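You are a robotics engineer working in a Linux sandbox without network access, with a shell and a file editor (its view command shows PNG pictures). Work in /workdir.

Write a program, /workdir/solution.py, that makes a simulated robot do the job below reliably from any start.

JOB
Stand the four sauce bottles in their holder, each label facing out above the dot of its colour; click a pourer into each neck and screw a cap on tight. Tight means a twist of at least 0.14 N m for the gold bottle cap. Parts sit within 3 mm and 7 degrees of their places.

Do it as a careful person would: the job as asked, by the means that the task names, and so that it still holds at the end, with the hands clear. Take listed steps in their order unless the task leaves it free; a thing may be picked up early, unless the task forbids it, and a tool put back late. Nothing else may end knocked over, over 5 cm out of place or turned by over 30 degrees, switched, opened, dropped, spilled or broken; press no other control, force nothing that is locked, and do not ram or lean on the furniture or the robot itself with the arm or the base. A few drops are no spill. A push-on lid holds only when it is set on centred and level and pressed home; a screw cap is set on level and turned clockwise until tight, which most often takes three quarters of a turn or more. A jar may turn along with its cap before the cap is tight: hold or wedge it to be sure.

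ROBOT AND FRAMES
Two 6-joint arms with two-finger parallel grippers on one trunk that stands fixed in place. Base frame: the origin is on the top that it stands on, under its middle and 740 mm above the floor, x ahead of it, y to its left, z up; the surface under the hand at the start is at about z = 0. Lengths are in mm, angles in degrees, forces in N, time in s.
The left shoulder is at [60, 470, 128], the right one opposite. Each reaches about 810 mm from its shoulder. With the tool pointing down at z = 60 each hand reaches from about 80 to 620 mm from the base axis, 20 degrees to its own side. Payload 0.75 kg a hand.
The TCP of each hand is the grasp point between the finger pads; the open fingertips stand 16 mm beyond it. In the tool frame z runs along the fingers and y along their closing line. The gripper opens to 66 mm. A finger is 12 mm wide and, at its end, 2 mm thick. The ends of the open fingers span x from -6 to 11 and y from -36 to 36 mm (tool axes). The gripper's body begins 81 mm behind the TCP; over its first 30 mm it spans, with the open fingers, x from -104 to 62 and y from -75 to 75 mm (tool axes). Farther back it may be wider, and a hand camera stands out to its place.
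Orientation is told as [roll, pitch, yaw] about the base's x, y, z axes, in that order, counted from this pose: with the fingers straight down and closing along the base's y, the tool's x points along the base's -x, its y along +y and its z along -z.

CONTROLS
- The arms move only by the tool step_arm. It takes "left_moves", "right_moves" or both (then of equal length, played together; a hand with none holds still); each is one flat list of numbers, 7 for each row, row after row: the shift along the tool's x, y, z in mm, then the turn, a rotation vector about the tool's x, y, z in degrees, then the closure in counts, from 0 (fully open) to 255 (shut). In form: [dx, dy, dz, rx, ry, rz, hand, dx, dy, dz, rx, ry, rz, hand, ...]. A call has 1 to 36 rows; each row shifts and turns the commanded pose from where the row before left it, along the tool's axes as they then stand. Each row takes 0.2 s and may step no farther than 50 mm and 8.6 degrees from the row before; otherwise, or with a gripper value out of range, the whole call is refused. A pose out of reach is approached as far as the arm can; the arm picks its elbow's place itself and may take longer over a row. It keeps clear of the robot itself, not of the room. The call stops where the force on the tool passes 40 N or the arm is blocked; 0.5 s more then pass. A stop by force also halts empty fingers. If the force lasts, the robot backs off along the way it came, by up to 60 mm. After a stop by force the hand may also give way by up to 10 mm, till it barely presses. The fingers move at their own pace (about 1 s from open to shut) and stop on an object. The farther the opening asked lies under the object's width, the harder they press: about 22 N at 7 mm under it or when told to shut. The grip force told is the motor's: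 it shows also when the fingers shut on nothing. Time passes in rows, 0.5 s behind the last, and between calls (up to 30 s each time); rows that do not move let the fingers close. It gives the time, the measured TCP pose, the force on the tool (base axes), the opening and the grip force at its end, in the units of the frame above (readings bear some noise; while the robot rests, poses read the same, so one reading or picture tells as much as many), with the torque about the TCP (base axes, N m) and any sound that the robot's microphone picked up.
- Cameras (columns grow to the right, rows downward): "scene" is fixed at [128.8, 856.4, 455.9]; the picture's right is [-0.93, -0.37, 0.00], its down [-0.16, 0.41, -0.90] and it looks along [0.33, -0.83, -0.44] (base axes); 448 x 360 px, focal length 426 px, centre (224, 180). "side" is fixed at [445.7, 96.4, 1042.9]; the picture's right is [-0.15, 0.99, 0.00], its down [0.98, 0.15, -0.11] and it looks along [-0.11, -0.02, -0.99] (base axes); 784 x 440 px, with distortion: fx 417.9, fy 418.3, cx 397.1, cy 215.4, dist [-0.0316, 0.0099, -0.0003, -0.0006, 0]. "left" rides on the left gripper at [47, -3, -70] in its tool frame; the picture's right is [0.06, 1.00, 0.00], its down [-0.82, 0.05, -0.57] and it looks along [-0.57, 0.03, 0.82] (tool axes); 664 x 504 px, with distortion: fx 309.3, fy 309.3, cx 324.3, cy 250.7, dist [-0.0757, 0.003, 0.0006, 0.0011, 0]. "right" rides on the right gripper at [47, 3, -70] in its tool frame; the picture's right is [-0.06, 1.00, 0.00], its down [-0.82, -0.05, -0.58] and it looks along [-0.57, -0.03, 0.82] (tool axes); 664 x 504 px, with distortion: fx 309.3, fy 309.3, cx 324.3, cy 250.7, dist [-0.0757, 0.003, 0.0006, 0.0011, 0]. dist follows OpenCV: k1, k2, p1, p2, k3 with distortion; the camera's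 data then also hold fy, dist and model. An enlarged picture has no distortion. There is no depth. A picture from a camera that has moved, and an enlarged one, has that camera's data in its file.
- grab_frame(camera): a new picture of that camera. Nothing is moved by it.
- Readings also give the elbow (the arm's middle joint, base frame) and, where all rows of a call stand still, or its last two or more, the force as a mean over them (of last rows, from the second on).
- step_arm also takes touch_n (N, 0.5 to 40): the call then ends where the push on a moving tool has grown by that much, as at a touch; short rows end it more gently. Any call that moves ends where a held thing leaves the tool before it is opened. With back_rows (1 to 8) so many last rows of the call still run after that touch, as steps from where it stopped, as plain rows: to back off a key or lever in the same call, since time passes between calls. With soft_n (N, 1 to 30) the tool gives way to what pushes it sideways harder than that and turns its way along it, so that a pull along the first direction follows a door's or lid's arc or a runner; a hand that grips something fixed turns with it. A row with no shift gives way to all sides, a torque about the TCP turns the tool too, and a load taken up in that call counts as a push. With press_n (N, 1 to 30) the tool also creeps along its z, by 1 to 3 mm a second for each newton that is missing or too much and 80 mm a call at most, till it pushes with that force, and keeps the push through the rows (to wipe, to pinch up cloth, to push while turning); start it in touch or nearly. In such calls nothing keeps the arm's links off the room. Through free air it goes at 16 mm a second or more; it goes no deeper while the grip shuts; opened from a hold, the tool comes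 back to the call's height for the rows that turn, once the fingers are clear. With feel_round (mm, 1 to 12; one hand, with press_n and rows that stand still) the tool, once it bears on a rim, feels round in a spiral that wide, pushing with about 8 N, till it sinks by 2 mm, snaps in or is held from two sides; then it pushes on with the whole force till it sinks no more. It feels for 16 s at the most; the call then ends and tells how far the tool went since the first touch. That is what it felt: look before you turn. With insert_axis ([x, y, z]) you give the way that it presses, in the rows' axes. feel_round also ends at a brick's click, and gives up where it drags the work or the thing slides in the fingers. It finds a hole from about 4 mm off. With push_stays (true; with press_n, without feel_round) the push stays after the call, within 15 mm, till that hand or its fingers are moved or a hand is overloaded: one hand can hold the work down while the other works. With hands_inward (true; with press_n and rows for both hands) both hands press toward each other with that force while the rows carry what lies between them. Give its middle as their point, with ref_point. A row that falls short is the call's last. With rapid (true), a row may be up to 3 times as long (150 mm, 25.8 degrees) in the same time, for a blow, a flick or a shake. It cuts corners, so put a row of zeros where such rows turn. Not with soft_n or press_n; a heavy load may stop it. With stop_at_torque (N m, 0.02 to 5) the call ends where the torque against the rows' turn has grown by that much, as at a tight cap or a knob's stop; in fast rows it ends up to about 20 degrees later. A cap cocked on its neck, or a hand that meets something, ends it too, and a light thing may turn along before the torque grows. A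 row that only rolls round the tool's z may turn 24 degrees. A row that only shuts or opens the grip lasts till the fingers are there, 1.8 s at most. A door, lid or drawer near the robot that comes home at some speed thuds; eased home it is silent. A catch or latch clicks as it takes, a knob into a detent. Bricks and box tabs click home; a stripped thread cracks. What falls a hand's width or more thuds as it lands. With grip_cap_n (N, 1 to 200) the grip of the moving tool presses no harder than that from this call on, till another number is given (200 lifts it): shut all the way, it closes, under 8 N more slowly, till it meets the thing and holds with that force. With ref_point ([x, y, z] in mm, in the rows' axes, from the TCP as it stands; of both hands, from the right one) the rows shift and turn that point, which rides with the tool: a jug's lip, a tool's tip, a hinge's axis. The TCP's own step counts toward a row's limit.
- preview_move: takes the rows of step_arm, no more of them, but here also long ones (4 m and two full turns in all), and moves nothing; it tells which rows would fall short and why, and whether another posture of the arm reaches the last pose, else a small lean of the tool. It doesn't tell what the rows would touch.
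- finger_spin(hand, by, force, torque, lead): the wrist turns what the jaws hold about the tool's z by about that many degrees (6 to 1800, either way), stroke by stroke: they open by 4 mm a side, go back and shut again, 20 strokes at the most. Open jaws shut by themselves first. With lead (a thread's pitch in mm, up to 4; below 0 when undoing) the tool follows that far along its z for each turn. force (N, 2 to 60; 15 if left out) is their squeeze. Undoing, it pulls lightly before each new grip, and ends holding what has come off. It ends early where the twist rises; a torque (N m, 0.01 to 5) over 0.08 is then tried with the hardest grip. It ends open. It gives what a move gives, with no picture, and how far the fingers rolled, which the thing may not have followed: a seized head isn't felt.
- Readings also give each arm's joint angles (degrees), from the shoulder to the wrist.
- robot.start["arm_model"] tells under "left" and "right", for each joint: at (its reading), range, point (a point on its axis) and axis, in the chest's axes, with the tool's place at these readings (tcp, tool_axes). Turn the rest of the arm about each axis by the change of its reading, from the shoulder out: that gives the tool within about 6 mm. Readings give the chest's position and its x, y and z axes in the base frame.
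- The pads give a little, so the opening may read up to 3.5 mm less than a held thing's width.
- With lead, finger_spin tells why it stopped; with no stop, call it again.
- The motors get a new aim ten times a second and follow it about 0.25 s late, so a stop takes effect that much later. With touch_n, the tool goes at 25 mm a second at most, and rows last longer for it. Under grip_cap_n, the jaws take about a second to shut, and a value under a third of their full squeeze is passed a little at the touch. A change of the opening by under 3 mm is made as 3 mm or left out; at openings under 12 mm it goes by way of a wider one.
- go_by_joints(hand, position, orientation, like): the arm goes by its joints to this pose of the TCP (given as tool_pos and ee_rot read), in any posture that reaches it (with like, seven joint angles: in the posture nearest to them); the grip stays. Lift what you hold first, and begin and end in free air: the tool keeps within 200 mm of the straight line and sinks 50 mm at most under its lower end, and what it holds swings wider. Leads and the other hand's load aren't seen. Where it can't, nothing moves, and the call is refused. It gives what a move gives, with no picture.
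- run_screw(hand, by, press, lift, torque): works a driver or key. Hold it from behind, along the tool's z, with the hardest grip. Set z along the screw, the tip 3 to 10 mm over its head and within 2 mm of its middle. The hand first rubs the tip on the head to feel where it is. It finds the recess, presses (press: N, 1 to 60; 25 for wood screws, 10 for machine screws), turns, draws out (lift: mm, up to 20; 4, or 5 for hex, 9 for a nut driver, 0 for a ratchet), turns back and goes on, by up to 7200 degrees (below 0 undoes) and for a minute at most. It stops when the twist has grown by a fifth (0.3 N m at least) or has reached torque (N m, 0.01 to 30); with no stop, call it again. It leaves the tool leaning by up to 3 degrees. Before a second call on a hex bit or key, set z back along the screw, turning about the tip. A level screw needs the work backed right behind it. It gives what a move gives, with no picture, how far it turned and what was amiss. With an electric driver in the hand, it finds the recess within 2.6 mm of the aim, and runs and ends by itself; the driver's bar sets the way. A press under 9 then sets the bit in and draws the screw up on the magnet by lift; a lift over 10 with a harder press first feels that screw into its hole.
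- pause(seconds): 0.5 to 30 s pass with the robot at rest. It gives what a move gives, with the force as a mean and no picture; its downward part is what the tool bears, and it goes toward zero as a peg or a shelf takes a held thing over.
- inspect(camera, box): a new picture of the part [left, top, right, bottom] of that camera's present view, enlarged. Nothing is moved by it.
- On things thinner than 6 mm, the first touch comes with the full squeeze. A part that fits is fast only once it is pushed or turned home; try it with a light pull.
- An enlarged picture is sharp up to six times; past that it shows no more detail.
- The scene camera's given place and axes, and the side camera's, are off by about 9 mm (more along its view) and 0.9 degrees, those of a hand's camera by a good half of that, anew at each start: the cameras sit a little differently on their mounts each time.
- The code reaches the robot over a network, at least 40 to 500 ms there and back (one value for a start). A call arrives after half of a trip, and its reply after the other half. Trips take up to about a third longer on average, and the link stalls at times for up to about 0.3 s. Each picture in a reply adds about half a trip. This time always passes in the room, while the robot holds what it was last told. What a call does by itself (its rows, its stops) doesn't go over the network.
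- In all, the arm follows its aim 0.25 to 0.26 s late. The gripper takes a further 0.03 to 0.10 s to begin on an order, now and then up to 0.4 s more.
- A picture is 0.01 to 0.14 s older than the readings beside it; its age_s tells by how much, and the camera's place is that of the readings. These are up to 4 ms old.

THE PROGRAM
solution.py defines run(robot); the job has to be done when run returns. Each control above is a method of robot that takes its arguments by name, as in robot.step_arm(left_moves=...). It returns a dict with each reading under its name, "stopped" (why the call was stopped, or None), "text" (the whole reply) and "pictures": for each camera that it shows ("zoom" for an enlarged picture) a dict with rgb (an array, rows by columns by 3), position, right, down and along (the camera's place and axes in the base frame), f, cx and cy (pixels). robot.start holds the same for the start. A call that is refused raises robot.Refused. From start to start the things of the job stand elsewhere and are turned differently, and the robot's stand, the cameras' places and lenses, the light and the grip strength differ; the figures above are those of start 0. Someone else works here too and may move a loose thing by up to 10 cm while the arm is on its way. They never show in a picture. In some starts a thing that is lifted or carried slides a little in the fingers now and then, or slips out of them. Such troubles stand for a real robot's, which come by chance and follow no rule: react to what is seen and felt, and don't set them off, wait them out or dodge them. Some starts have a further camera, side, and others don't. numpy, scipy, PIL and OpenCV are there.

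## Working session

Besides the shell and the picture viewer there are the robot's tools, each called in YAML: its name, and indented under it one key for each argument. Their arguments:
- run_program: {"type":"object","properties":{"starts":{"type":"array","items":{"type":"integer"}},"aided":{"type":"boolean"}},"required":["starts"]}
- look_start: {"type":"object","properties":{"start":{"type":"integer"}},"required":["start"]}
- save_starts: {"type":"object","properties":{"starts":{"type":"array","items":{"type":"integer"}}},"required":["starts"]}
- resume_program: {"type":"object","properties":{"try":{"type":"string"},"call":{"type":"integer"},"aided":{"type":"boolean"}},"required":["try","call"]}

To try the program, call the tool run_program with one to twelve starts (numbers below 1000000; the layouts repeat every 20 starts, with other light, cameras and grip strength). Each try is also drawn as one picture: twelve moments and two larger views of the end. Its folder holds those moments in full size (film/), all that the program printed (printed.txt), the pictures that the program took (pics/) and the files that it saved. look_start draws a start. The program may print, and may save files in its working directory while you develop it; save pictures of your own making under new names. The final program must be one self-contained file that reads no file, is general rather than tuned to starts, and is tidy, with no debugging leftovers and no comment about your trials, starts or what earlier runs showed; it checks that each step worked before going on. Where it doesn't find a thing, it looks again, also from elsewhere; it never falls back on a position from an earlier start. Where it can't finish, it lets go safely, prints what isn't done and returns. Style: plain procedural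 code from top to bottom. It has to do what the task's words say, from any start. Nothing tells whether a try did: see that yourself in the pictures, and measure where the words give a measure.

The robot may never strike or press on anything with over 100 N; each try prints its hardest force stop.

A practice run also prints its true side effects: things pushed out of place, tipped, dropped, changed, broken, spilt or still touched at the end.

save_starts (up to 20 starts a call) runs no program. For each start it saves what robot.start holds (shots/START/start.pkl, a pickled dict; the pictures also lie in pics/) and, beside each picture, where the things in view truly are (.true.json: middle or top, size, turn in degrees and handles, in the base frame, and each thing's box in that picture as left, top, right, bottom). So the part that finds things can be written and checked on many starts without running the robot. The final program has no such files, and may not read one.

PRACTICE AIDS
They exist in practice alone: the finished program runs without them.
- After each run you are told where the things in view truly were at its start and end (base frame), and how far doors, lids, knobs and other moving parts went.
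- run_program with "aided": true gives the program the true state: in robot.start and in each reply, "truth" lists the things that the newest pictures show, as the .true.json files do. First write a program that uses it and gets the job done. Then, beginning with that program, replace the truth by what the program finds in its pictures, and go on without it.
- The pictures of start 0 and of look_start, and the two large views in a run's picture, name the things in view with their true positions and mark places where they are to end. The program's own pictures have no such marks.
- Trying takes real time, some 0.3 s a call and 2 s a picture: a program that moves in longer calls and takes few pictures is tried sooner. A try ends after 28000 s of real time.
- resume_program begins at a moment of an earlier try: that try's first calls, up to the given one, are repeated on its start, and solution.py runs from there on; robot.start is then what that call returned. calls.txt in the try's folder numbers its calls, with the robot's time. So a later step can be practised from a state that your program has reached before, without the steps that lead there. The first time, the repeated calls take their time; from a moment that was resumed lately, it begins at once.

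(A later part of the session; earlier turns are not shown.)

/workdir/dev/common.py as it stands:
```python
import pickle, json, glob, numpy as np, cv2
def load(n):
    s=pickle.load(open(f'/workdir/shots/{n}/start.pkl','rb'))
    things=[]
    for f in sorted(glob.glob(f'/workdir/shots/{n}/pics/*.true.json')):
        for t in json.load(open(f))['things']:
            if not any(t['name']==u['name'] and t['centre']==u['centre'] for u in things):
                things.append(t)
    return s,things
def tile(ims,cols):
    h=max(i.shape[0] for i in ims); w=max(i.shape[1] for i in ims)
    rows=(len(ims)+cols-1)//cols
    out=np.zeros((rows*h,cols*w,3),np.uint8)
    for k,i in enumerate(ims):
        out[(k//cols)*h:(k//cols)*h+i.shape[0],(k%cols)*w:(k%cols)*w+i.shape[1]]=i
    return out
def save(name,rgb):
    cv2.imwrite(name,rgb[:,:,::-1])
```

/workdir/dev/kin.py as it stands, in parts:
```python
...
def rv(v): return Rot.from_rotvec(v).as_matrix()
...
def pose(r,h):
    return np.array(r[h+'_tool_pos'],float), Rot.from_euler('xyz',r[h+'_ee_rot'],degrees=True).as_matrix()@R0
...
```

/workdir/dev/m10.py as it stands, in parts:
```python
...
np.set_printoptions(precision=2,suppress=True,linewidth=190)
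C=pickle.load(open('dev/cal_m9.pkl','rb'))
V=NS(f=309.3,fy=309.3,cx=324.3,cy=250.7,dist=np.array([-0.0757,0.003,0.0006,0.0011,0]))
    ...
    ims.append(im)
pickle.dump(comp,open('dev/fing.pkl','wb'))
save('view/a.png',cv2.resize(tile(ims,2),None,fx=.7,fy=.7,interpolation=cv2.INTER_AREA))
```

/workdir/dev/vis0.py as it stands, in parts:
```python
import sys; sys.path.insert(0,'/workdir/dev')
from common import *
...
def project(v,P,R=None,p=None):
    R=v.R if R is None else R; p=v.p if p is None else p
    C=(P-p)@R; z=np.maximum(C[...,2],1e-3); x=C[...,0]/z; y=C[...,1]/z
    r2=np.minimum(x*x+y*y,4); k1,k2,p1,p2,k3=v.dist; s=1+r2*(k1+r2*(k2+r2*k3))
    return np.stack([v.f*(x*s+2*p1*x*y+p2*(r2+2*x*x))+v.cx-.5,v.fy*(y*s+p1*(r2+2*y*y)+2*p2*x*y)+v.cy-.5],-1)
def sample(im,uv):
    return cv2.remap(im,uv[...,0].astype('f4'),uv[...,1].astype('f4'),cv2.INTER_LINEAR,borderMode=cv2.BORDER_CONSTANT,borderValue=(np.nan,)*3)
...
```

View /workdir/view/a.png

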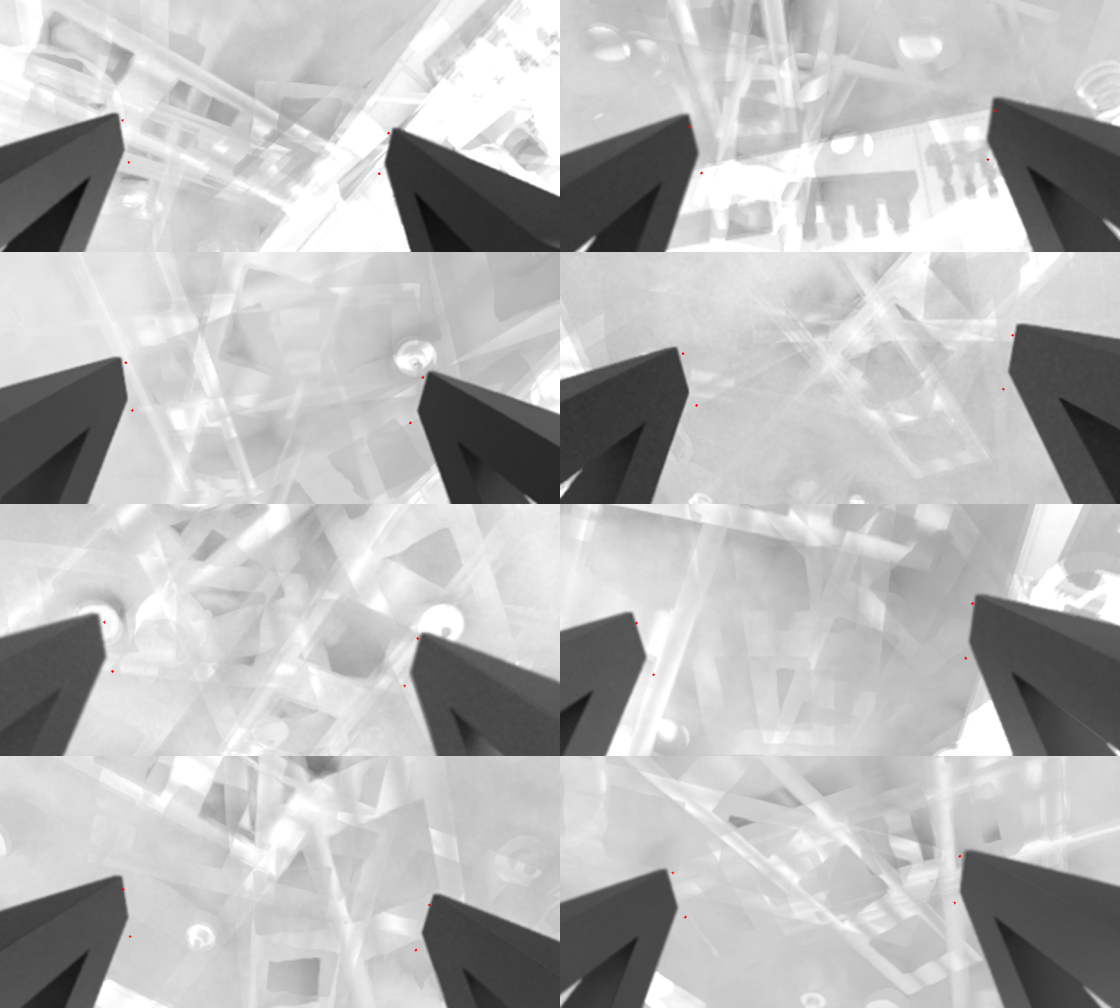

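```bash
cd /workdir; cat > dev/m11.py <<'E'
import sys; sys.path.insert(0,'/workdir/dev')
from vis0 import *
from scipy.optimize import least_squares
np.set_printoptions(precision=2,suppress=True,linewidth=190)
C=pickle.load(open('dev/cal_m9.pkl','rb'));comp=pickle.load(open('dev/fing.pkl','rb'))
V=NS(f=309.3,fy=309.3,cx=324.3,cy=250.7,dist=np.array([-0.0757,0.003,0.0006,0.0011,0]))
MT={'left':(np.array([47.27,-2.85,-70.1]),rv(np.radians([-28.07,-26.47,83.64]))),'right':(np.array([47.27,2.85,-70.1]),rv(np.radians([-26.87,-28.54,90.22])))}
def edges(g):
    X=[];T=[]
    for s in (-1,1):
        a=np.array([g[0],s*(33+g[2]),g[3]]);b=np.array([g[1],s*(33+g[2]),g[3]])
        for P,Q,ts in ((a,b,np.linspace(.2,.8,8)),(b,b+[g[4],s*g[5],-1],np.linspace(4,30,10)),(a+[0,s*g[8],0],a+[0,s*g[8],0]+[g[6],s*g[7],-1],np.linspace(3,16,10))):
            for t in ts: X.append(P+(Q-P)*t);T.append((Q-P)/np.linalg.norm(Q-P))
    return np.array(X),np.array(T)
g=np.array([5,-5,0,17,-.36,.1,.34,.4,2.]);K=list(C);D=np.zeros((8,3))
def cam(k,d): return rv(np.radians(C[k][3:6]))@MT[k[1]][1],MT[k[1]][0]+C[k][:3]+d
for w in (14,8,5,3,3):
    M=[]
    X,T=edges(g)
    for k,d in zip(K,D):
        R,p=cam(k,d);u=project(V,X,R,p);t=project(V,X+T,R,p)-u;t/=np.linalg.norm(t,axis=1)[:,None];n=np.c_[-t[:,1],t[:,0]]
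        s=np.arange(-w,w+.1,.25);P=np.minimum(sample(comp[k].astype('f4'),u[:,None]+n[:,None]*s[None,:,None]),.85)
        G=abs(P[:,4:]-P[:,:-4]);G=np.where(G>.6*G.max(1)[:,None],G,0);dd=(G*s[2:-2]).sum(1)/G.sum(1)
        M.append((u+n*dd[:,None],n))
    def f(x):
        X,T=edges(x[:9]);o=[]
        for k,d,(m,n) in zip(K,x[9:].reshape(8,3),M): o.append(((project(V,X,*cam(k,d))-m)*n).sum(1))
        return np.r_[np.concatenate(o),x[9:]/3,(x[8]-2)*3,(x[6]+x[4])*30]
    o=least_squares(f,np.r_[g,D.ravel()],loss='soft_l1',f_scale=.5);g=o.x[:9];D=o.x[9:].reshape(8,3)
    print(g,np.median(abs(o.fun)))
print(D)
E
python3 dev/m11.py
```

```text
[ 5.47 -5.13  2.65 21.14 -0.28  0.06  0.25  0.18  1.95] 0.2948267758015061
[ 5.43 -5.02  2.55 20.93 -0.29  0.06  0.28  0.19  1.93] 0.26846662380029834
[ 5.7  -4.66  2.3  20.28 -0.29  0.06  0.27  0.2   1.94] 0.2710318771647474
[ 5.74 -4.63  2.27 20.21 -0.29  0.06  0.27  0.2   1.95] 0.26511793172015363
[ 5.7  -4.66  2.3  20.28 -0.29  0.06  0.27  0.2   1.94] 0.261500868828463
[[ 0.2   0.04  0.29]
 [ 0.27  0.34 -3.27]
 [ 0.18 -0.34  0.57]
 [-0.26  0.03  0.35]
 [ 0.01  0.3   0.6 ]
 [-0.21  0.56 -0.29]
 [-0.31 -0.37 -1.32]
 [ 0.12  0.27  1.18]]
```

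```bash
cd /workdir; sed -i 's/(x\[8\]-2)\*3,/(x[8]-2)*3,(x[2]-.2)*100,/; s/g=np.array(\[5,-5,0,17/g=np.array([8,-2,.2,15/' dev/m11.py; python3 dev/m11.py
```

```text
[ 7.99 -1.71  0.2  14.98 -0.28  0.06  0.23  0.24  1.94] 0.2973307655445012
[ 8.01 -1.7   0.2  14.97 -0.29  0.06  0.27  0.2   1.94] 0.2685846186091352
[ 8.02 -1.71  0.2  14.97 -0.29  0.06  0.27  0.2   1.94] 0.2599015790673923
[ 8.01 -1.71  0.2  14.97 -0.29  0.06  0.27  0.2   1.94] 0.26947935021307584
[ 8.02 -1.71  0.2  14.97 -0.29  0.06  0.27  0.2   1.94] 0.26727979613720887
[[-0.33  0.02  0.95]
 [ 0.27  0.26 -3.08]
 [ 0.14 -0.07  0.67]
 [ 0.19  0.1   0.15]
 [-0.02  0.33  0.38]
 [ 0.15  0.06 -0.68]
 [-0.54 -0.1  -1.42]
 [ 0.1  -0.14  1.53]]
```

```bash
mkdir -p /workdir/src && cd /workdir/src && cat > a_base.py <<'E'
"""Stand four sauce bottles in their holder, click a pourer into each neck and screw a cap on.

Lengths are in mm and angles in radians. A pose is a position and a rotation matrix.
"""
from itertools import permutations, product
from types import SimpleNamespace as Record

import cv2
import numpy as np
from scipy.optimize import least_squares
from scipy.spatial.transform import Rotation

DEG = np.pi / 180
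UP = np.array([0., 0., 1.])


class Trouble(Exception):
    """A step did not work out."""


# ---------------------------------------------------------------- geometry

def about_z(angle):
    c, s = np.cos(angle), np.sin(angle)
    return np.array([[c, -s, 0], [s, c, 0], [0, 0, 1]])


def about_y(angle):
    c, s = np.cos(angle), np.sin(angle)
    return np.array([[c, 0, s], [0, 1, 0], [-s, 0, c]])


def turn(vector):
    return cv2.Rodrigues(np.array(vector, float))[0]


def turn_vector(R):
    return Rotation.from_matrix(R).as_rotvec()


def unit(vector):
    return vector / np.maximum(np.linalg.norm(vector, axis=-1, keepdims=True), 1e-9)


def swing(start, end):
    """The smallest rotation that takes one direction into another."""
    axis = np.cross(start, end)
    return turn(unit(axis) * np.arctan2(np.linalg.norm(axis), start @ end))


def wrap(angle, period=2 * np.pi):
    return (angle + period / 2) % period - period / 2


def heading(angle):
    return np.array([np.cos(angle), np.sin(angle), 0.])


def bearing(vector):
    return np.arctan2(vector[1], vector[0])


def apart(a, b):
    """Distance seen from above."""
    return np.hypot(a[0] - b[0], a[1] - b[1])


def downward(yaw, lean=0.):
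    """Tool axes: fingers down, camera side toward yaw, leaning about the closing line."""
    return about_z(yaw) @ about_y(lean) @ np.diag([1., -1., -1.])


# ---------------------------------------------------------------- arm model

UPPER_ARM = np.array([59.55, 0., 300.])
FOREARM = 300.
WRIST_TO_TCP = 199.8
STRAIGHT = np.arctan2(UPPER_ARM[0], UPPER_ARM[2])
JOINT_LOW = np.array([-74.5, -95, 31, -120, 20, -168]) * DEG
JOINT_HIGH = np.array([74.5, 66, 165, 120, 122, 168]) * DEG
READ_AXES = np.diag([-1., 1., -1.])


def forward(arm, q):
    """Tool pose for waist, shoulder, elbow, forearm roll, wrist pitch and wrist roll."""
    upper = about_z(q[0]) @ about_y(q[1])
    fore = upper @ about_y(q[2])
    R = fore @ about_z(q[3]) @ about_y(q[4]) @ about_z(q[5])
    return arm.shoulder + upper @ UPPER_ARM + fore[:, 2] * FOREARM + R[:, 2] * WRIST_TO_TCP, R


def inverse(arm, p, R):
    """Joint angles for a tool pose; the elbow is straight where the pose is too far."""
    wrist = p - R[:, 2] * WRIST_TO_TCP - arm.shoulder
    upper = np.linalg.norm(UPPER_ARM)
    bend = np.arccos(np.clip((wrist @ wrist - upper ** 2 - FOREARM ** 2) / (2 * upper * FOREARM), -1, 1))
    lift = (np.arctan2(np.hypot(wrist[0], wrist[1]), wrist[2]) - STRAIGHT
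            - np.arctan2(FOREARM * np.sin(bend), upper + FOREARM * np.cos(bend)))
    rest = (about_z(bearing(wrist)) @ about_y(lift + bend + STRAIGHT)).T @ R
    return np.array([bearing(wrist), lift, bend + STRAIGHT, np.arctan2(rest[1, 2], rest[0, 2]),
                     np.arccos(np.clip(rest[2, 2], -1, 1)), np.arctan2(rest[2, 1], -rest[2, 0])])


def joint_errors(errors, q):
    """How far the joints truly stand from their readings: six offsets and the elbow's sag."""
    return errors[:6] + [0, 0, errors[6] * np.sin(q[1] + q[2]), 0, 0, 0]


def tool_pose(arm, q=None):
    """The true pose of the tool, now or at the readings q."""
    q = arm.q if q is None else q
    return forward(arm, q + joint_errors(arm.errors, q))


def joints_for(arm, p, R):
    """The readings at which the tool truly has this pose, or None if it is out of reach."""
    q = inverse(arm, p, R)
    if q[2] < STRAIGHT + DEG:
        return None
    q = q - joint_errors(arm.errors, q)
    return q if (q > JOINT_LOW).all() and (q < JOINT_HIGH).all() else None


def read_pose(reply, name):
    R = Rotation.from_euler('xyz', reply[name + '_ee_rot'], degrees=True).as_matrix() @ READ_AXES
    return np.array(reply[name + '_tool_pos'], float), R


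def make_arm(robot, name, side):
    arm = Record(robot=robot, name=name, shoulder=np.array([60., 470. * side, 128.]), side=side,
                 errors=np.zeros(7), command=None, sag=np.zeros(6), closure=0, load=None, table=None)
    take_readings(arm, robot.start)
    p, R = read_pose(robot.start, name)
    picture = robot.start['pictures'][name]
    arm.given_mount = R.T @ (picture['position'] - p), R.T @ camera_axes(picture)
    arm.mount = arm.given_mount
    return arm


def take_readings(arm, reply):
    arm.q = inverse(arm, *read_pose(reply, arm.name))
    arm.width = reply[arm.name + '_grip_width']
    return reply

E
cat > b_pic.py <<'E'

# ---------------------------------------------------------------- pictures

def camera_axes(picture):
    u, _, vt = np.linalg.svd(np.column_stack([picture['right'], picture['down'], picture['along']]))
    return u @ vt


def make_view(arm, picture, whole=None):
    """A hand camera's picture, with colours relative to the table's.

    An enlarged picture is placed by way of the whole view that it was cut from.
    """
    view = Record(arm=arm, q=arm.q.copy(), f=np.array([picture['f'], picture.get('fy', picture['f'])]),
                  centre=np.array([picture['cx'], picture['cy']]) - .5,
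                  dist=np.array(picture.get('dist', np.zeros(5)), float), axes=camera_axes(picture))
    view.aside = np.eye(3) if whole is None else whole.axes.T @ view.axes
    rgb = cv2.GaussianBlur(picture['rgb'].astype('f4'), (0, 0), .7) + 8
    red, blue = tints(rgb)
    if arm.table is None:
        green = (red < -.06) & (blue < -.05) & (blue > -.45) & (rgb[..., 1] > 45)
        arm.table = np.array([np.median(red[green]), 0, np.median(blue[green])], 'f4')
    table = np.hypot(red - arm.table[0], blue - arm.table[2]) < .08
    level = np.median(rgb[..., 1][table]) if table.mean() > .02 else np.median(rgb[..., 1])
    view.rgb = rgb / (level * np.exp(arm.table))
    place_view(view)
    return view


def place_view(view):
    p, R = tool_pose(view.arm, view.q)
    view.p, view.R = p + R @ view.arm.mount[0], R @ view.arm.mount[1] @ view.aside


def tints(rgb):
    return np.log(rgb[..., 0] / rgb[..., 1]), np.log(rgb[..., 2] / rgb[..., 1])


def to_pixels(view, local):
    """Pixels of points that are given in the camera's axes."""
    depth = np.maximum(local[..., 2], 1e-3)
    x, y = local[..., 0] / depth, local[..., 1] / depth
    r2 = np.minimum(x * x + y * y, 4)
    k1, k2, p1, p2, k3 = view.dist
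    radial = 1 + r2 * (k1 + r2 * (k2 + r2 * k3))
    bent = [x * radial + 2 * p1 * x * y + p2 * (r2 + 2 * x * x), y * radial + p1 * (r2 + 2 * y * y) + 2 * p2 * x * y]
    return np.stack(bent, -1) * view.f + view.centre


def project(view, points):
    return to_pixels(view, (points - view.p) @ view.R)


def sample(image, pixels):
    """The image at a two-dimensional array of pixels; NaN outside."""
    return cv2.remap(image, np.clip(pixels, -9, 9999).astype('f4'), None, cv2.INTER_LINEAR,
                     borderMode=cv2.BORDER_CONSTANT, borderValue=(np.nan,) * 3)


def is_table(rgb):
    return (np.hypot(*tints(rgb)) < .13) & (rgb[..., 1] > .4) & (rgb[..., 1] < 1.5)


def is_wood(rgb):
    red, blue = tints(rgb)
    return (red > .22) & (red < .95) & (blue > -.7) & (blue < 0) & (rgb[..., 1] > .2)


def is_anything(rgb):
    return rgb[..., 1] > 0


def is_dark(rgb):
    return rgb[..., 1] < .65


# ---------------------------------------------------------------- fitting outlines

def line(start, end, count, look):
    """Outline points along a line; seen from the camera, the inside lies on its left."""
    start, end = np.array(start, float), np.array(end, float)
    points = start + np.outer(.06 + .88 * (np.arange(count) + .5) / count, end - start)
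    return points, np.tile(unit(end - start), (count, 1)), look


def find_edges(view, points, tangents, look, width):
    """Seek an edge within width pixels of each point; gives its pixel (NaN if none) and normal.

    look holds the colour weights that fall across the edge and a test for either side.
    """
    weights, inside, outside = look
    pixels = project(view, points)
    along = unit(project(view, points + tangents) - pixels)
    normal = np.column_stack([-along[:, 1], along[:, 0]])
    steps = np.arange(-width - 2, width + 2.1, .5)
    across = pixels[:, None] + normal[:, None] * steps[:, None]
    profile = sum(sample(view.rgb, across + along[:, None] * k) for k in (-1, 0, 1)) / 3
    level = profile @ np.array(weights, float)
    fall = level[:, 2:-4] - level[:, 4:-2]
    before, here, after = fall[:, :-2], fall[:, 1:-1], fall[:, 2:]
    good = (here >= before) & (here >= after) & (here > .04) & inside(profile[:, :-8]) & outside(profile[:, 8:])
    pick = np.arange(len(points)), np.where(good, here, 0).argmax(1)
    shift = steps[4:-4][pick[1]] + .25 * (before - after)[pick] / ((before - 2 * here + after)[pick] - 1e-9)
    return pixels + normal * np.where(good[pick], shift, np.nan)[:, None], normal


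def fit_outline(view, outline, p, R, spread, widths):
    """Move a model from the pose p, R until its outline lies on the view's edges.

    spread tells how far it may shift and turn along its own axes. Gives None if too little is seen.
    """
    x, prior = np.zeros(6), np.diag(1 / np.maximum(spread, 1e-5) ** 2)
    for width in widths:
        at, axes = p + R @ x[:3], R @ turn(x[3:])
        parts = [part for part in outline(axes.T @ (view.p - at)) if len(part[0])]
        found = [find_edges(view, at + a @ axes.T, t @ axes.T, look, width) for a, t, look in parts]
        points, pixels, normal = (np.vstack(items) for items in (list(zip(*parts))[0], *zip(*found)))
        seen = np.isfinite(pixels[:, 0])
        if seen.sum() < 8:
            return None
        points, pixels, normal = points[seen], pixels[seen], normal[seen]

        def misses(x):
            return ((project(view, p + (x[:3] + points @ turn(x[3:]).T) @ R.T) - pixels) * normal).sum(1)

        for _ in range(4):
            miss = misses(x)
            slope = np.array([misses(x + step) - miss for step in np.eye(6) * 1e-4]).T * 1e4
            weighted = slope.T * 4 / (1 + (6 * miss / width) ** 2)
            x = x - np.linalg.solve(weighted @ slope + prior, weighted @ miss + prior @ x)
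    close = abs(misses(x)) < .35 * widths[-1]
    return Record(p=p + R @ x[:3], R=R @ turn(x[3:]), view=view, count=close.sum(), share=close.sum() / len(seen),
                  points=points[close], pixels=pixels[close], normal=normal[close])


HOLDER_HALF = np.array([155., 37.])
HOLDER_TOP = 32.
POCKETS = (-111., -37., 37., 111.)
POCKET_HALF = 22.3
POCKET_FLOOR = 10.


def sides(half_x, half_y, x=0.):
    """The sides of a rectangle, counterclockwise: start, end and outward direction."""
    corners = np.array([[x - half_x, -half_y, 0], [x + half_x, -half_y, 0], [x + half_x, half_y, 0], [x - half_x, half_y, 0]])
    return [(a, b, np.cross(unit(b - a), UP)) for a, b in zip(corners, np.roll(corners, -1, 0))]


def holder_outline(eye):
    rim, crease, parts = ((1, -1, 0), is_wood, is_table), ((0, 1, 0), is_wood, is_wood), []
    for a, b, out in sides(*HOLDER_HALF):
        count, facing = int(np.linalg.norm(b - a) / 5), (eye - a) @ out / eye[2]
        parts.append(line(a + UP * HOLDER_TOP * (facing < 0), b + UP * HOLDER_TOP * (facing < 0), count, rim))
        if facing > .15:
            parts.append(line(a + UP * HOLDER_TOP, b + UP * HOLDER_TOP, count, crease))
    for x in POCKETS:
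        for a, b, out in sides(POCKET_HALF, POCKET_HALF, x):
            facing = (a - eye) @ out / eye[2]
            if .18 < facing < 1.5:
                parts.append(line(b + UP * 30, a + UP * 30, 8, crease))
                points, tangents, _ = line(a + UP * POCKET_FLOOR, b + UP * POCKET_FLOOR, 8, crease)
                mouth = points + (eye - points) * 22 / eye[2]
                open_to_view = abs((mouth - (a + b) / 2) @ tangents[0]) < POCKET_HALF - 3
                parts.append((points[open_to_view], tangents[open_to_view], crease))
    return parts


def finger_outline(eye):
    """The edges of the open fingertips in the tool's axes."""
    look, parts = ((0, -1, 0), is_dark, is_anything), []
    for s in (-1, 1):
        near, far, outer = np.array([8., 33.2 * s, 15]), np.array([-1.7, 33.2 * s, 15]), np.array([8., 35.1 * s, 15])
        rise_far, rise_outer = np.array([-.29, .06 * s, -1]), np.array([.27, .2 * s, -1])
        for a, b in ((outer + 16 * rise_outer, outer + 3 * rise_outer), (near + [-1.5, 0, 0], far + [1.5, 0, 0]),
                     (far + 4 * rise_far, far + 30 * rise_far)):
            parts.append(line(*(a, b)[::-s], 9, look))
    return parts


# ---------------------------------------------------------------- maps of the table

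CELL = 3.
GRID = np.stack([*np.meshgrid(np.arange(-30, 790, CELL), np.arange(-640, 640, CELL), indexing='ij')], -1)
GRID = np.dstack([GRID, np.zeros(GRID.shape[:2])])


def from_above(view, height):
    """The view laid onto the level plane at this height, one pixel to a cell of GRID."""
    return sample(view.rgb, project(view, GRID + UP * height))


def stencil(yaw, half_x, half_y, size):
    """Which cells round a middle one lie within a turned rectangle."""
    x, y = (np.indices((2 * size + 1,) * 2) - size) * CELL
    return (abs(x * np.cos(yaw) + y * np.sin(yaw)) < half_x) & (abs(y * np.cos(yaw) - x * np.sin(yaw)) < half_y)


def spot_holder(view):
    """The holder's pose in one view: a wooden bar with table all round, fitted to its edges."""
    plan = from_above(view, HOLDER_TOP - 8)
    wood = is_wood(plan).astype('f4') - is_table(plan)
    best = (0,)
    for yaw in np.arange(0, 180, 5) * DEG:
        inner, outer = stencil(yaw, *HOLDER_HALF, 65), stencil(yaw, *HOLDER_HALF + 24, 65)
        kernel = (inner / inner.sum() - (outer & ~inner) / (outer & ~inner).sum()).astype('f4')
        score = cv2.filter2D(wood, -1, kernel, borderType=cv2.BORDER_CONSTANT)
        if score.max() > best[0]:
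            best = score.max(), GRID.reshape(-1, 3)[score.argmax()], yaw
    if best[0] < .8:
        return None
    fit = fit_outline(view, holder_outline, best[1], about_z(best[2]), [30, 30, 20, .1, .1, .1], (12, 8, 6, 4, 3, 2, 2))
    return fit if fit and fit.count > 90 and fit.share > .35 else None


# ---------------------------------------------------------------- calibration

def spot_fingers(arm, views):
    """The fingertips' edges in a blend of views, where they alone stay dark."""
    blend = Record(**vars(views[0]))
    blend.rgb = np.minimum(np.percentile([view.rgb for view in views], 75, axis=0), .85).astype('f4')
    blend.p, blend.R = arm.given_mount
    points, tangents = (np.vstack(items) for items in list(zip(*finger_outline(None)))[:2])
    inward = unit(np.cross(unit(blend.p - points), tangents))
    shifts = np.array(list(product(np.arange(-21, 22, 1.5), np.arange(-15, 16, 1.5), np.arange(-18, 19, 3.))))
    inside, outside = (sample(blend.rgb, project(blend, shifts[:, None] + points + inward * s)) for s in (1.2, -1.2))
    shift = shifts[np.nansum((outside - inside)[..., 1], 1).argmax()]
    fit = fit_outline(blend, finger_outline, shift, np.eye(3), [5, 5, 8, 0, 0, 0], (6, 4, 3, 2))
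    return fit if fit and fit.share > .6 else None


def adjust_arms(arms, fits, fingers):
    """Find the joint and camera errors that bring all fits of the holder into one pose.

    Gives the holder's place, its yaw and how many pixels each fit is then off.
    """
    yaw = bearing(max(fits, key=lambda fit: fit.count).R[:, 0])
    place = np.median([fit.p for fit in fits], 0)
    flips = [about_z(np.pi * (fit.R[:, 0] @ heading(yaw) < 0)) for fit in fits]
    expected = np.r_[np.zeros(6), .5 * DEG, np.zeros(6)]
    spread = np.r_[np.array([2, 1, 1, 4, 3, 4, .5, .5, .5, .5]) * DEG, 7, 7, 7]

    def misses(x):
        for arm, own in zip(arms, x[3:].reshape(2, -1) * spread + expected):
            arm.errors = own[:7]
            arm.mount = arm.given_mount[0] + own[10:], turn(own[7:10]) @ arm.given_mount[1]
        at, axes, result = np.r_[place[:2] + x[:2] * 50, 0], about_z(yaw + x[2] * .1), []
        for fit, flip in zip(fits, flips):
            place_view(fit.view)
            result.append(((project(fit.view, at + fit.points[::3] @ (axes @ flip).T) - fit.pixels[::3]) * fit.normal[::3]).sum(1))
        for arm, fit in zip(arms, fingers):
            if fit:
                fit.view.p, fit.view.R = arm.mount
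                result.append(((project(fit.view, fit.points) - fit.pixels) * fit.normal).sum(1))
        return result

    x = np.zeros(3 + 2 * len(spread))
    for loss in ('soft_l1', 'cauchy'):
        x = least_squares(lambda x: np.concatenate(misses(x) + [x * .6]), x, loss=loss, f_scale=1.5, max_nfev=25).x
    off = np.array([np.median(abs(miss)) for miss in misses(x)[:len(fits)]])
    return np.r_[place[:2] + x[:2] * 50, 0], yaw + x[2] * .1, off

E
cd /workdir; cat > dev/t1.py <<'E'
import sys,time,pickle
for f in ('a_base','b_pic'): exec(open(f'/workdir/src/{f}.py').read())
np.set_printoptions(precision=2,suppress=True,linewidth=190); np.seterr(all='ignore')
for run in ('005_start11','005_start4','005_start16','004_start3'):
    L=pickle.load(open(f'runs/{run}/log.pkl','rb'))
    robot=Record(start=L[0][1]); arms=[make_arm(robot,'left',1),make_arm(robot,'right',-1)]
    hol=[t for t in L[0][1]['truth'] if 'holder' in t['name']][0]
    fits=[];fing=[];t0=time.time()
    for a in arms:
        vs=[]
        for t,r in [x for x in L[1:] if x[0][1]==a.name][::3]:
            take_readings(a,r); v=make_view(a,r['pictures'][a.name]); vs.append(v); f=spot_holder(v)
            if f: fits.append(f)
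            print((f.count,round(f.share,2)) if f else None,end=' ')
        fing.append(spot_fingers(a,vs)); print(fing[-1] and (fing[-1].p,fing[-1].share))
    t1=time.time();p,yaw,off=adjust_arms(arms,fits,fing)
    print(run,p,yaw/DEG,hol['centre'],hol['yaw'],off,t1-t0,time.time()-t1)
    for a in arms: print(a.errors/DEG,a.mount[0]-[47.27,-2.85*a.side,-70.1],turn_vector(a.mount[1]@a.given_mount[1].T)/DEG)
E
python3 dev/t1.py 2>&1 | sed 's/np.int64//g; s/np.float64//g'
```

```text
((159), (0.62)) ((244), (0.77)) ((198), (0.6)) ((273), (0.86)) ((135), (0.51)) ((260), (0.83)) ((117), (0.46)) ((226), (0.72)) None
((220), (0.86)) ((166), (0.83)) ((111), (0.56)) ((190), (0.69)) ((207), (0.81)) ((192), (0.74)) ((175), (0.68)) ((189), (0.74)) None
005_start11 [294.2  -73.55   0.  ] 169.5445775847145 [294.0, -69.0, 16.0] 170.0 [0.17 0.12 0.25 0.09 0.21 0.12 0.25 0.08 0.36 0.19 0.17 0.12 0.22 0.21 0.21 0.16] 18.327392101287842 1.796867847442627
[-0.06 -0.02  0.77 -1.86 -2.14  3.88 -0.68] [ 6.88  2.78 -8.8 ] [-0.55 -0.45  0.05]
[ 1.75  0.51 -0.69 -5.78  0.56 -1.29  0.12] [-2.13 -0.74  1.01] [ 0.36  0.24 -0.02]
((234), (0.87)) ((228), (0.7)) ((196), (0.73)) ((161), (0.58)) ((238), (0.75)) ((194), (0.75)) ((225), (0.88)) ((308), (0.96)) None
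((183), (0.72)) ((184), (0.71)) ((237), (0.75)) ((262), (0.83)) ((141), (0.55)) ((207), (0.65)) ((128), (0.64)) ((129), (0.64)) None
005_start4 [260.57  12.55   0.  ] 128.20135958318647 [261.0, 9.0, 16.0] 128.0 [0.18 0.13 0.09 0.12 0.23 0.1  0.18 0.16 0.17 0.31 0.12 0.09 0.18 0.2  0.11 0.12] 17.17505192756653 1.456003189086914
[-0.27  0.6  -0.77  2.65  1.83 -1.74  0.27] [-1.41 -1.56 -1.61] [-0.64  0.05 -0.02]
[ 0.27 -0.34 -0.59  0.94 -1.27 -0.68  0.52] [-9.99 -3.42  7.96] [-0.02  0.06  0.  ]
((204), (0.65)) ((91), (0.35)) ((163), (0.64)) ((143), (0.72)) ((264), (0.84)) None ((265), (0.84)) ((278), (0.88)) None
((96), (0.37)) ((204), (0.8)) ((139), (0.54)) ((151), (0.56)) ((186), (0.72)) ((135), (0.68)) ((99), (0.38)) ((275), (0.87)) None
005_start16 [226.2  -18.74   0.  ] 176.09373681012357 [222.0, -17.0, 16.0] -4.0 [0.2  0.26 0.19 0.23 0.17 0.2  0.19 0.21 0.13 0.24 0.11 0.1  0.14 0.29 0.12] 16.864219903945923 1.5612678527832031
[-0.44  0.42  0.37 -0.1  -3.06 -0.58  0.12] [-1.89  2.67  0.12] [-0.02  0.09 -0.02]
[ 0.48  0.47 -0.91 -1.94 -0.26 -1.01  0.19] [-7.89  4.7   8.16] [ 0.01  0.16 -0.04]
((131), (0.66)) ((206), (0.95)) ((271), (0.84)) ((238), (0.93)) ((170), (0.79)) ((221), (0.86)) ((241), (0.89)) ((176), (0.69)) None
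((246), (0.75)) ((292), (0.92)) ((248), (0.75)) ((121), (0.56)) ((147), (0.57)) ((174), (0.69)) ((200), (0.79)) ((178), (0.89)) None
004_start3 [273.75 -61.59   0.  ] 91.07969365522848 [266.0, -60.0, 16.0] 91.0 [0.09 0.19 0.16 0.23 0.2  0.23 0.16 0.13 0.23 0.22 0.29 0.17 0.27 0.14 0.21 0.22] 16.104974269866943 1.352858304977417
[ 1.58 -0.49  1.44 -4.07 -0.65 -2.42 -1.82] [ 2.01 -1.3   3.8 ] [-0.2  -0.02 -0.02]
[ 1.29  0.04 -0.45 -3.09 -2.71  4.52  0.29] [-1.34  2.81 -1.78] [-0.21 -0.04  0.05]
```

```bash
cd /workdir; python3 - <<'E'
s=open('src/b_pic.py').read()
s=s.replace("[::-s]","[::s]")
s=s.replace('''def from_above(view, height):
    """The view laid onto the level plane at this height, one pixel to a cell of GRID."""
    return sample(view.rgb, project(view, GRID + UP * height))


def stencil(yaw, half_x, half_y, size):
    """Which cells round a middle one lie within a turned rectangle."""
    x, y = (np.indices((2 * size + 1,) * 2) - size) * CELL
''','''def from_above(view, height, grid=GRID):
    """The view laid onto the level plane at this height, one pixel to a cell of the grid."""
    return sample(view.rgb, project(view, grid + UP * height))


def stencil(yaw, half_x, half_y, size, cell):
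    """Which cells round a middle one lie within a turned rectangle."""
    x, y = (np.indices((2 * size + 1,) * 2) - size) * cell
''')
s=s.replace("plan = from_above(view, HOLDER_TOP - 8)","grid = GRID[::2, ::2]\n    plan = from_above(view, HOLDER_TOP - 8, grid)")
s=s.replace("stencil(yaw, *HOLDER_HALF, 65), stencil(yaw, *HOLDER_HALF + 24, 65)","(stencil(yaw, *HOLDER_HALF + rim, 32, 2 * CELL) for rim in (0, 24))")
s=s.replace("GRID.reshape(-1, 3)[score.argmax()]","grid.reshape(-1, 3)[score.argmax()]")
s=s.replace("np.array([2, 1, 1, 4, 3, 4, .5, .5, .5, .5])","np.array([1.5, .7, .7, 4, 3, 4, .3, .5, .5, .5])").replace("np.r_[np.zeros(6), .5 * DEG, np.zeros(6)]","np.r_[np.zeros(6), .2 * DEG, np.zeros(6)]").replace("[x * .6]","[x * 1.]")
open('src/b_pic.py','w').write(s)
E
python3 dev/t1.py 2>&1 | sed 's/np.int64//g; s/np.float64//g; s/((.*))//'
```

```text
005_start11 [294.43 -73.1    0.  ] 169.5656149814834 [294.0, -69.0, 16.0] 170.0 [0.17 0.11 0.22 0.15 0.39 0.13 0.2  0.12 0.36 0.2  0.28 0.14 0.21 0.3  0.17 0.27] 8.889189720153809 1.5605781078338623
[-0.11  0.03  0.2  -1.75 -2.17  4.06 -0.05] [  6.09   2.98 -10.02] [-0.46 -0.28 -0.18]
[ 1.75  0.95 -0.67 -5.83  0.43 -1.23  0.05] [-2.14 -1.68 -2.43] [ 0.19  0.25 -0.11]


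005_start4 [260.62  12.47   0.  ] 128.2183699407065 [261.0, 9.0, 16.0] 128.0 [0.19 0.09 0.1  0.12 0.23 0.09 0.18 0.16 0.19 0.37 0.28 0.27 0.11 0.23 0.12 0.13] 8.021220445632935 1.4180006980895996
[-0.26  0.57 -0.68  2.64  1.84 -1.74  0.16] [-1.38 -1.62 -1.18] [-0.64  0.04 -0.02]
[ 0.28  0.04 -0.11  0.93 -1.42 -0.95  0.08] [-9.16 -3.32  4.67] [-0.05 -0.13  0.29]


005_start16 [225.59 -19.05   0.  ] 176.15664172301342 [222.0, -17.0, 16.0] -4.0 [0.18 0.44 0.27 0.2  0.2  0.22 0.25 0.24 0.17 0.13 0.17 0.11 0.12 0.11 0.38 0.13] 7.819772958755493 1.711317777633667
[-0.45 -0.02  0.25 -0.19 -2.93 -0.65  0.24] [-1.87  2.43  4.31] [-0.04  0.07 -0.06]
[ 0.54  0.4  -0.69 -1.93 -0.32 -0.16  0.12] [-7.62  4.15  7.86] [ 0.04  0.13 -0.9 ]


004_start3 [274.61 -61.46   0.  ] 91.0407598561226 [266.0, -60.0, 16.0] 91.0 [0.11 0.25 0.26 0.23 0.21 0.31 0.19 0.15 0.19 0.22 0.29 0.23 0.19 0.15 0.2  0.51] 7.9673027992248535 1.9695277214050293
[ 1.72 -0.34  0.36 -4.18 -0.73 -2.01 -0.74] [ 1.05 -1.66  2.31] [-0.25  0.18 -0.28]
[ 1.15  0.31 -0.24 -3.05 -2.84  4.39  0.05] [-1.81  3.58 -4.04] [-0.1   0.05  0.13]
```

```bash
cd /workdir; cat > dev/t2.py <<'E'
import sys,time,pickle
for f in ('a_base','b_pic'): exec(open(f'/workdir/src/{f}.py').read())
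np.set_printoptions(precision=2,suppress=True,linewidth=190); np.seterr(all='ignore')
for run in ('005_start11','005_start4','005_start16','004_start3'):
    L=pickle.load(open(f'runs/{run}/log.pkl','rb'))
    robot=Record(start=L[0][1]); arms=[make_arm(robot,'left',1),make_arm(robot,'right',-1)]
    hol=[t for t in L[0][1]['truth'] if 'holder' in t['name']][0]
    for a in arms:
        vs=[];fits=[]
        for t,r in [x for x in L[1:] if x[0][1]==a.name]:
            take_readings(a,r); v=make_view(a,r['pictures'][a.name]); vs.append(v)
            f=fit_outline(v,holder_outline,*(lambda g:(g.p,g.R))(spot_holder(v) or Record(p=np.zeros(3),R=np.eye(3))),[30,30,20,.1,.1,.1],(3,2))
            if f and f.share>.6: fits.append(f)
        fg=spot_fingers(a,vs); sh=a.shoulder.copy()
        yaw=hol['yaw']*DEG;at=np.r_[hol['centre'][:2],0]
        for sb in (.01,10):
            spread=np.r_[np.array([3,2,2,4,3,4,1,.5,.5,.5])*DEG,7,7,7,sb,sb,sb,.3*DEG]
            def misses(x):
                o=x*spread;a.errors=o[:7];a.mount=a.given_mount[0]+o[10:13],turn(o[7:10])@a.given_mount[1];a.shoulder=sh+o[13:16];res=[]
                for f in fits:
                    place_view(f.view);A=about_z(yaw+o[16]+np.pi*(f.R[:,0]@heading(yaw)<0))
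                    res.append(((project(f.view,at+f.points[::3]@A.T)-f.pixels[::3])*f.normal[::3]).sum(1))
                fg.view.p,fg.view.R=a.mount;res.append(((project(fg.view,fg.points)-fg.pixels)*fg.normal).sum(1))
                return np.concatenate(res+[x*.5])
            o=least_squares(misses,np.zeros(17),loss='soft_l1');x=o.x*spread
            print(run,a.name,len(fits),'cost %.1f'%o.cost,x[:10]/DEG,x[10:16])
        a.shoulder=sh
E
python3 dev/t2.py
```

```text
005_start11 left 21 cost 209.6 [-0.05  0.13  0.09 -1.72 -1.57  4.37 -0.24 -0.51 -0.44 -0.33] [  6.81   1.34 -10.93  -0.01   1.53   0.  ]
005_start11 left 21 cost 57.1 [ 0.39  0.11 -0.92 -1.76 -1.84  4.3   0.68 -0.5  -0.32 -0.29] [  6.34   1.37 -10.47  -5.01   2.31  -0.96]
005_start11 right 15 cost 109.9 [ 2.08  1.21 -5.06 -5.9   0.28 -1.53  4.04  0.23  0.23 -0.01] [-1.75 -1.1  -2.24  0.01  0.01 -0.  ]
005_start11 right 15 cost 43.4 [ 1.82  0.18  0.14 -5.76  0.55 -1.62 -0.56  0.28  0.29 -0.06] [-1.8  -1.13 -2.41  0.94  4.42 -4.52]Traceback (most recent call last):
  File "/workdir/dev/t2.py", line 25, in <module>
    o=least_squares(misses,np.zeros(17),loss='soft_l1');x=o.x*spread
    return func(*args, **kwargs)
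    vector_fun = VectorFunction(
        fun_wrapped,
    ...<6 lines>...
        workers=workers
    )
    self._update_fun()
    ~~~~~~~~~~~~~~~~^^
    self.f = self.fun_wrapped(xp_copy(self.x))
             ~~~~~~~~~~~~~~~~^^^^^^^^^^^^^^^^^
    return np.atleast_1d(self.fun(x))
                         ~~~~~~~~^^^
    return self.f(x, *self.args, **self.kwargs)
           ~~~~~~^^^^^^^^^^^^^^^^^^^^^^^^^^^^^^
  File "/workdir/dev/t2.py", line 23, in misses
    fg.view.p,fg.view.R=a.mount;res.append(((project(fg.view,fg.points)-fg.pixels)*fg.normal).sum(1))
    ^^^^^^^
AttributeError: 'NoneType' object has no attribute 'view'
```

```bash
cd /workdir; cat > dev/t3.py <<'E'
import sys,time,pickle
for f in ('a_base','b_pic'): exec(open(f'/workdir/src/{f}.py').read().replace('fit.share > .6','1'))
sys.path.insert(0,'dev'); from common import tile,save
np.set_printoptions(precision=2,suppress=True,linewidth=190); np.seterr(all='ignore')
ims=[]
for run in ('005_start11','005_start4','005_start16','004_start3'):
    L=pickle.load(open(f'runs/{run}/log.pkl','rb'))
    robot=Record(start=L[0][1]); arms=[make_arm(robot,'left',1),make_arm(robot,'right',-1)]
    for a in arms:
        vs=[]
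        for t,r in [x for x in L[1:] if x[0][1]==a.name][::3]:
            take_readings(a,r); vs.append(make_view(a,r['pictures'][a.name]))
        f=spot_fingers(a,vs); print(run,a.name,f.p,f.share,f.view.rgb[230,150])
        im=np.clip(f.view.rgb*250,0,255).astype('u1')
        for q in f.pixels: cv2.circle(im,tuple((q*16).astype(int)),16,(255,0,0),-1,shift=4)
        ims.append(im[110:300,100:540].copy())
save('view/a.png',tile(ims[:4],2))
E
python3 dev/t3.py
```

```text
005_start11 left [-5.8  -2.54 11.12] 0.9814814814814815 [0.39 0.31 0.34]
005_start11 right [1.34 1.53 2.51] 0.9444444444444444 [0.46 0.4  0.41]
005_start4 left [ 2.21 -0.37  2.02] 0.6666666666666666 [0.45 0.39 0.44]
005_start4 right [ 9.33  3.82 -4.79] 0.8148148148148148 [0.32 0.29 0.32]
005_start16 left [-0.1  -2.72 -3.71] 1.0 [0.55 0.46 0.52]
005_start16 right [ 8.21 -5.71 -6.87] 0.6666666666666666 [0.41 0.33 0.36]
004_start3 left [-1.01  3.04 -1.59] 0.9629629629629629 [0.38 0.34 0.36]
004_start3 right [ 1.36 -4.08  4.4 ] 0.8333333333333334 [0.37 0.31 0.35]
```

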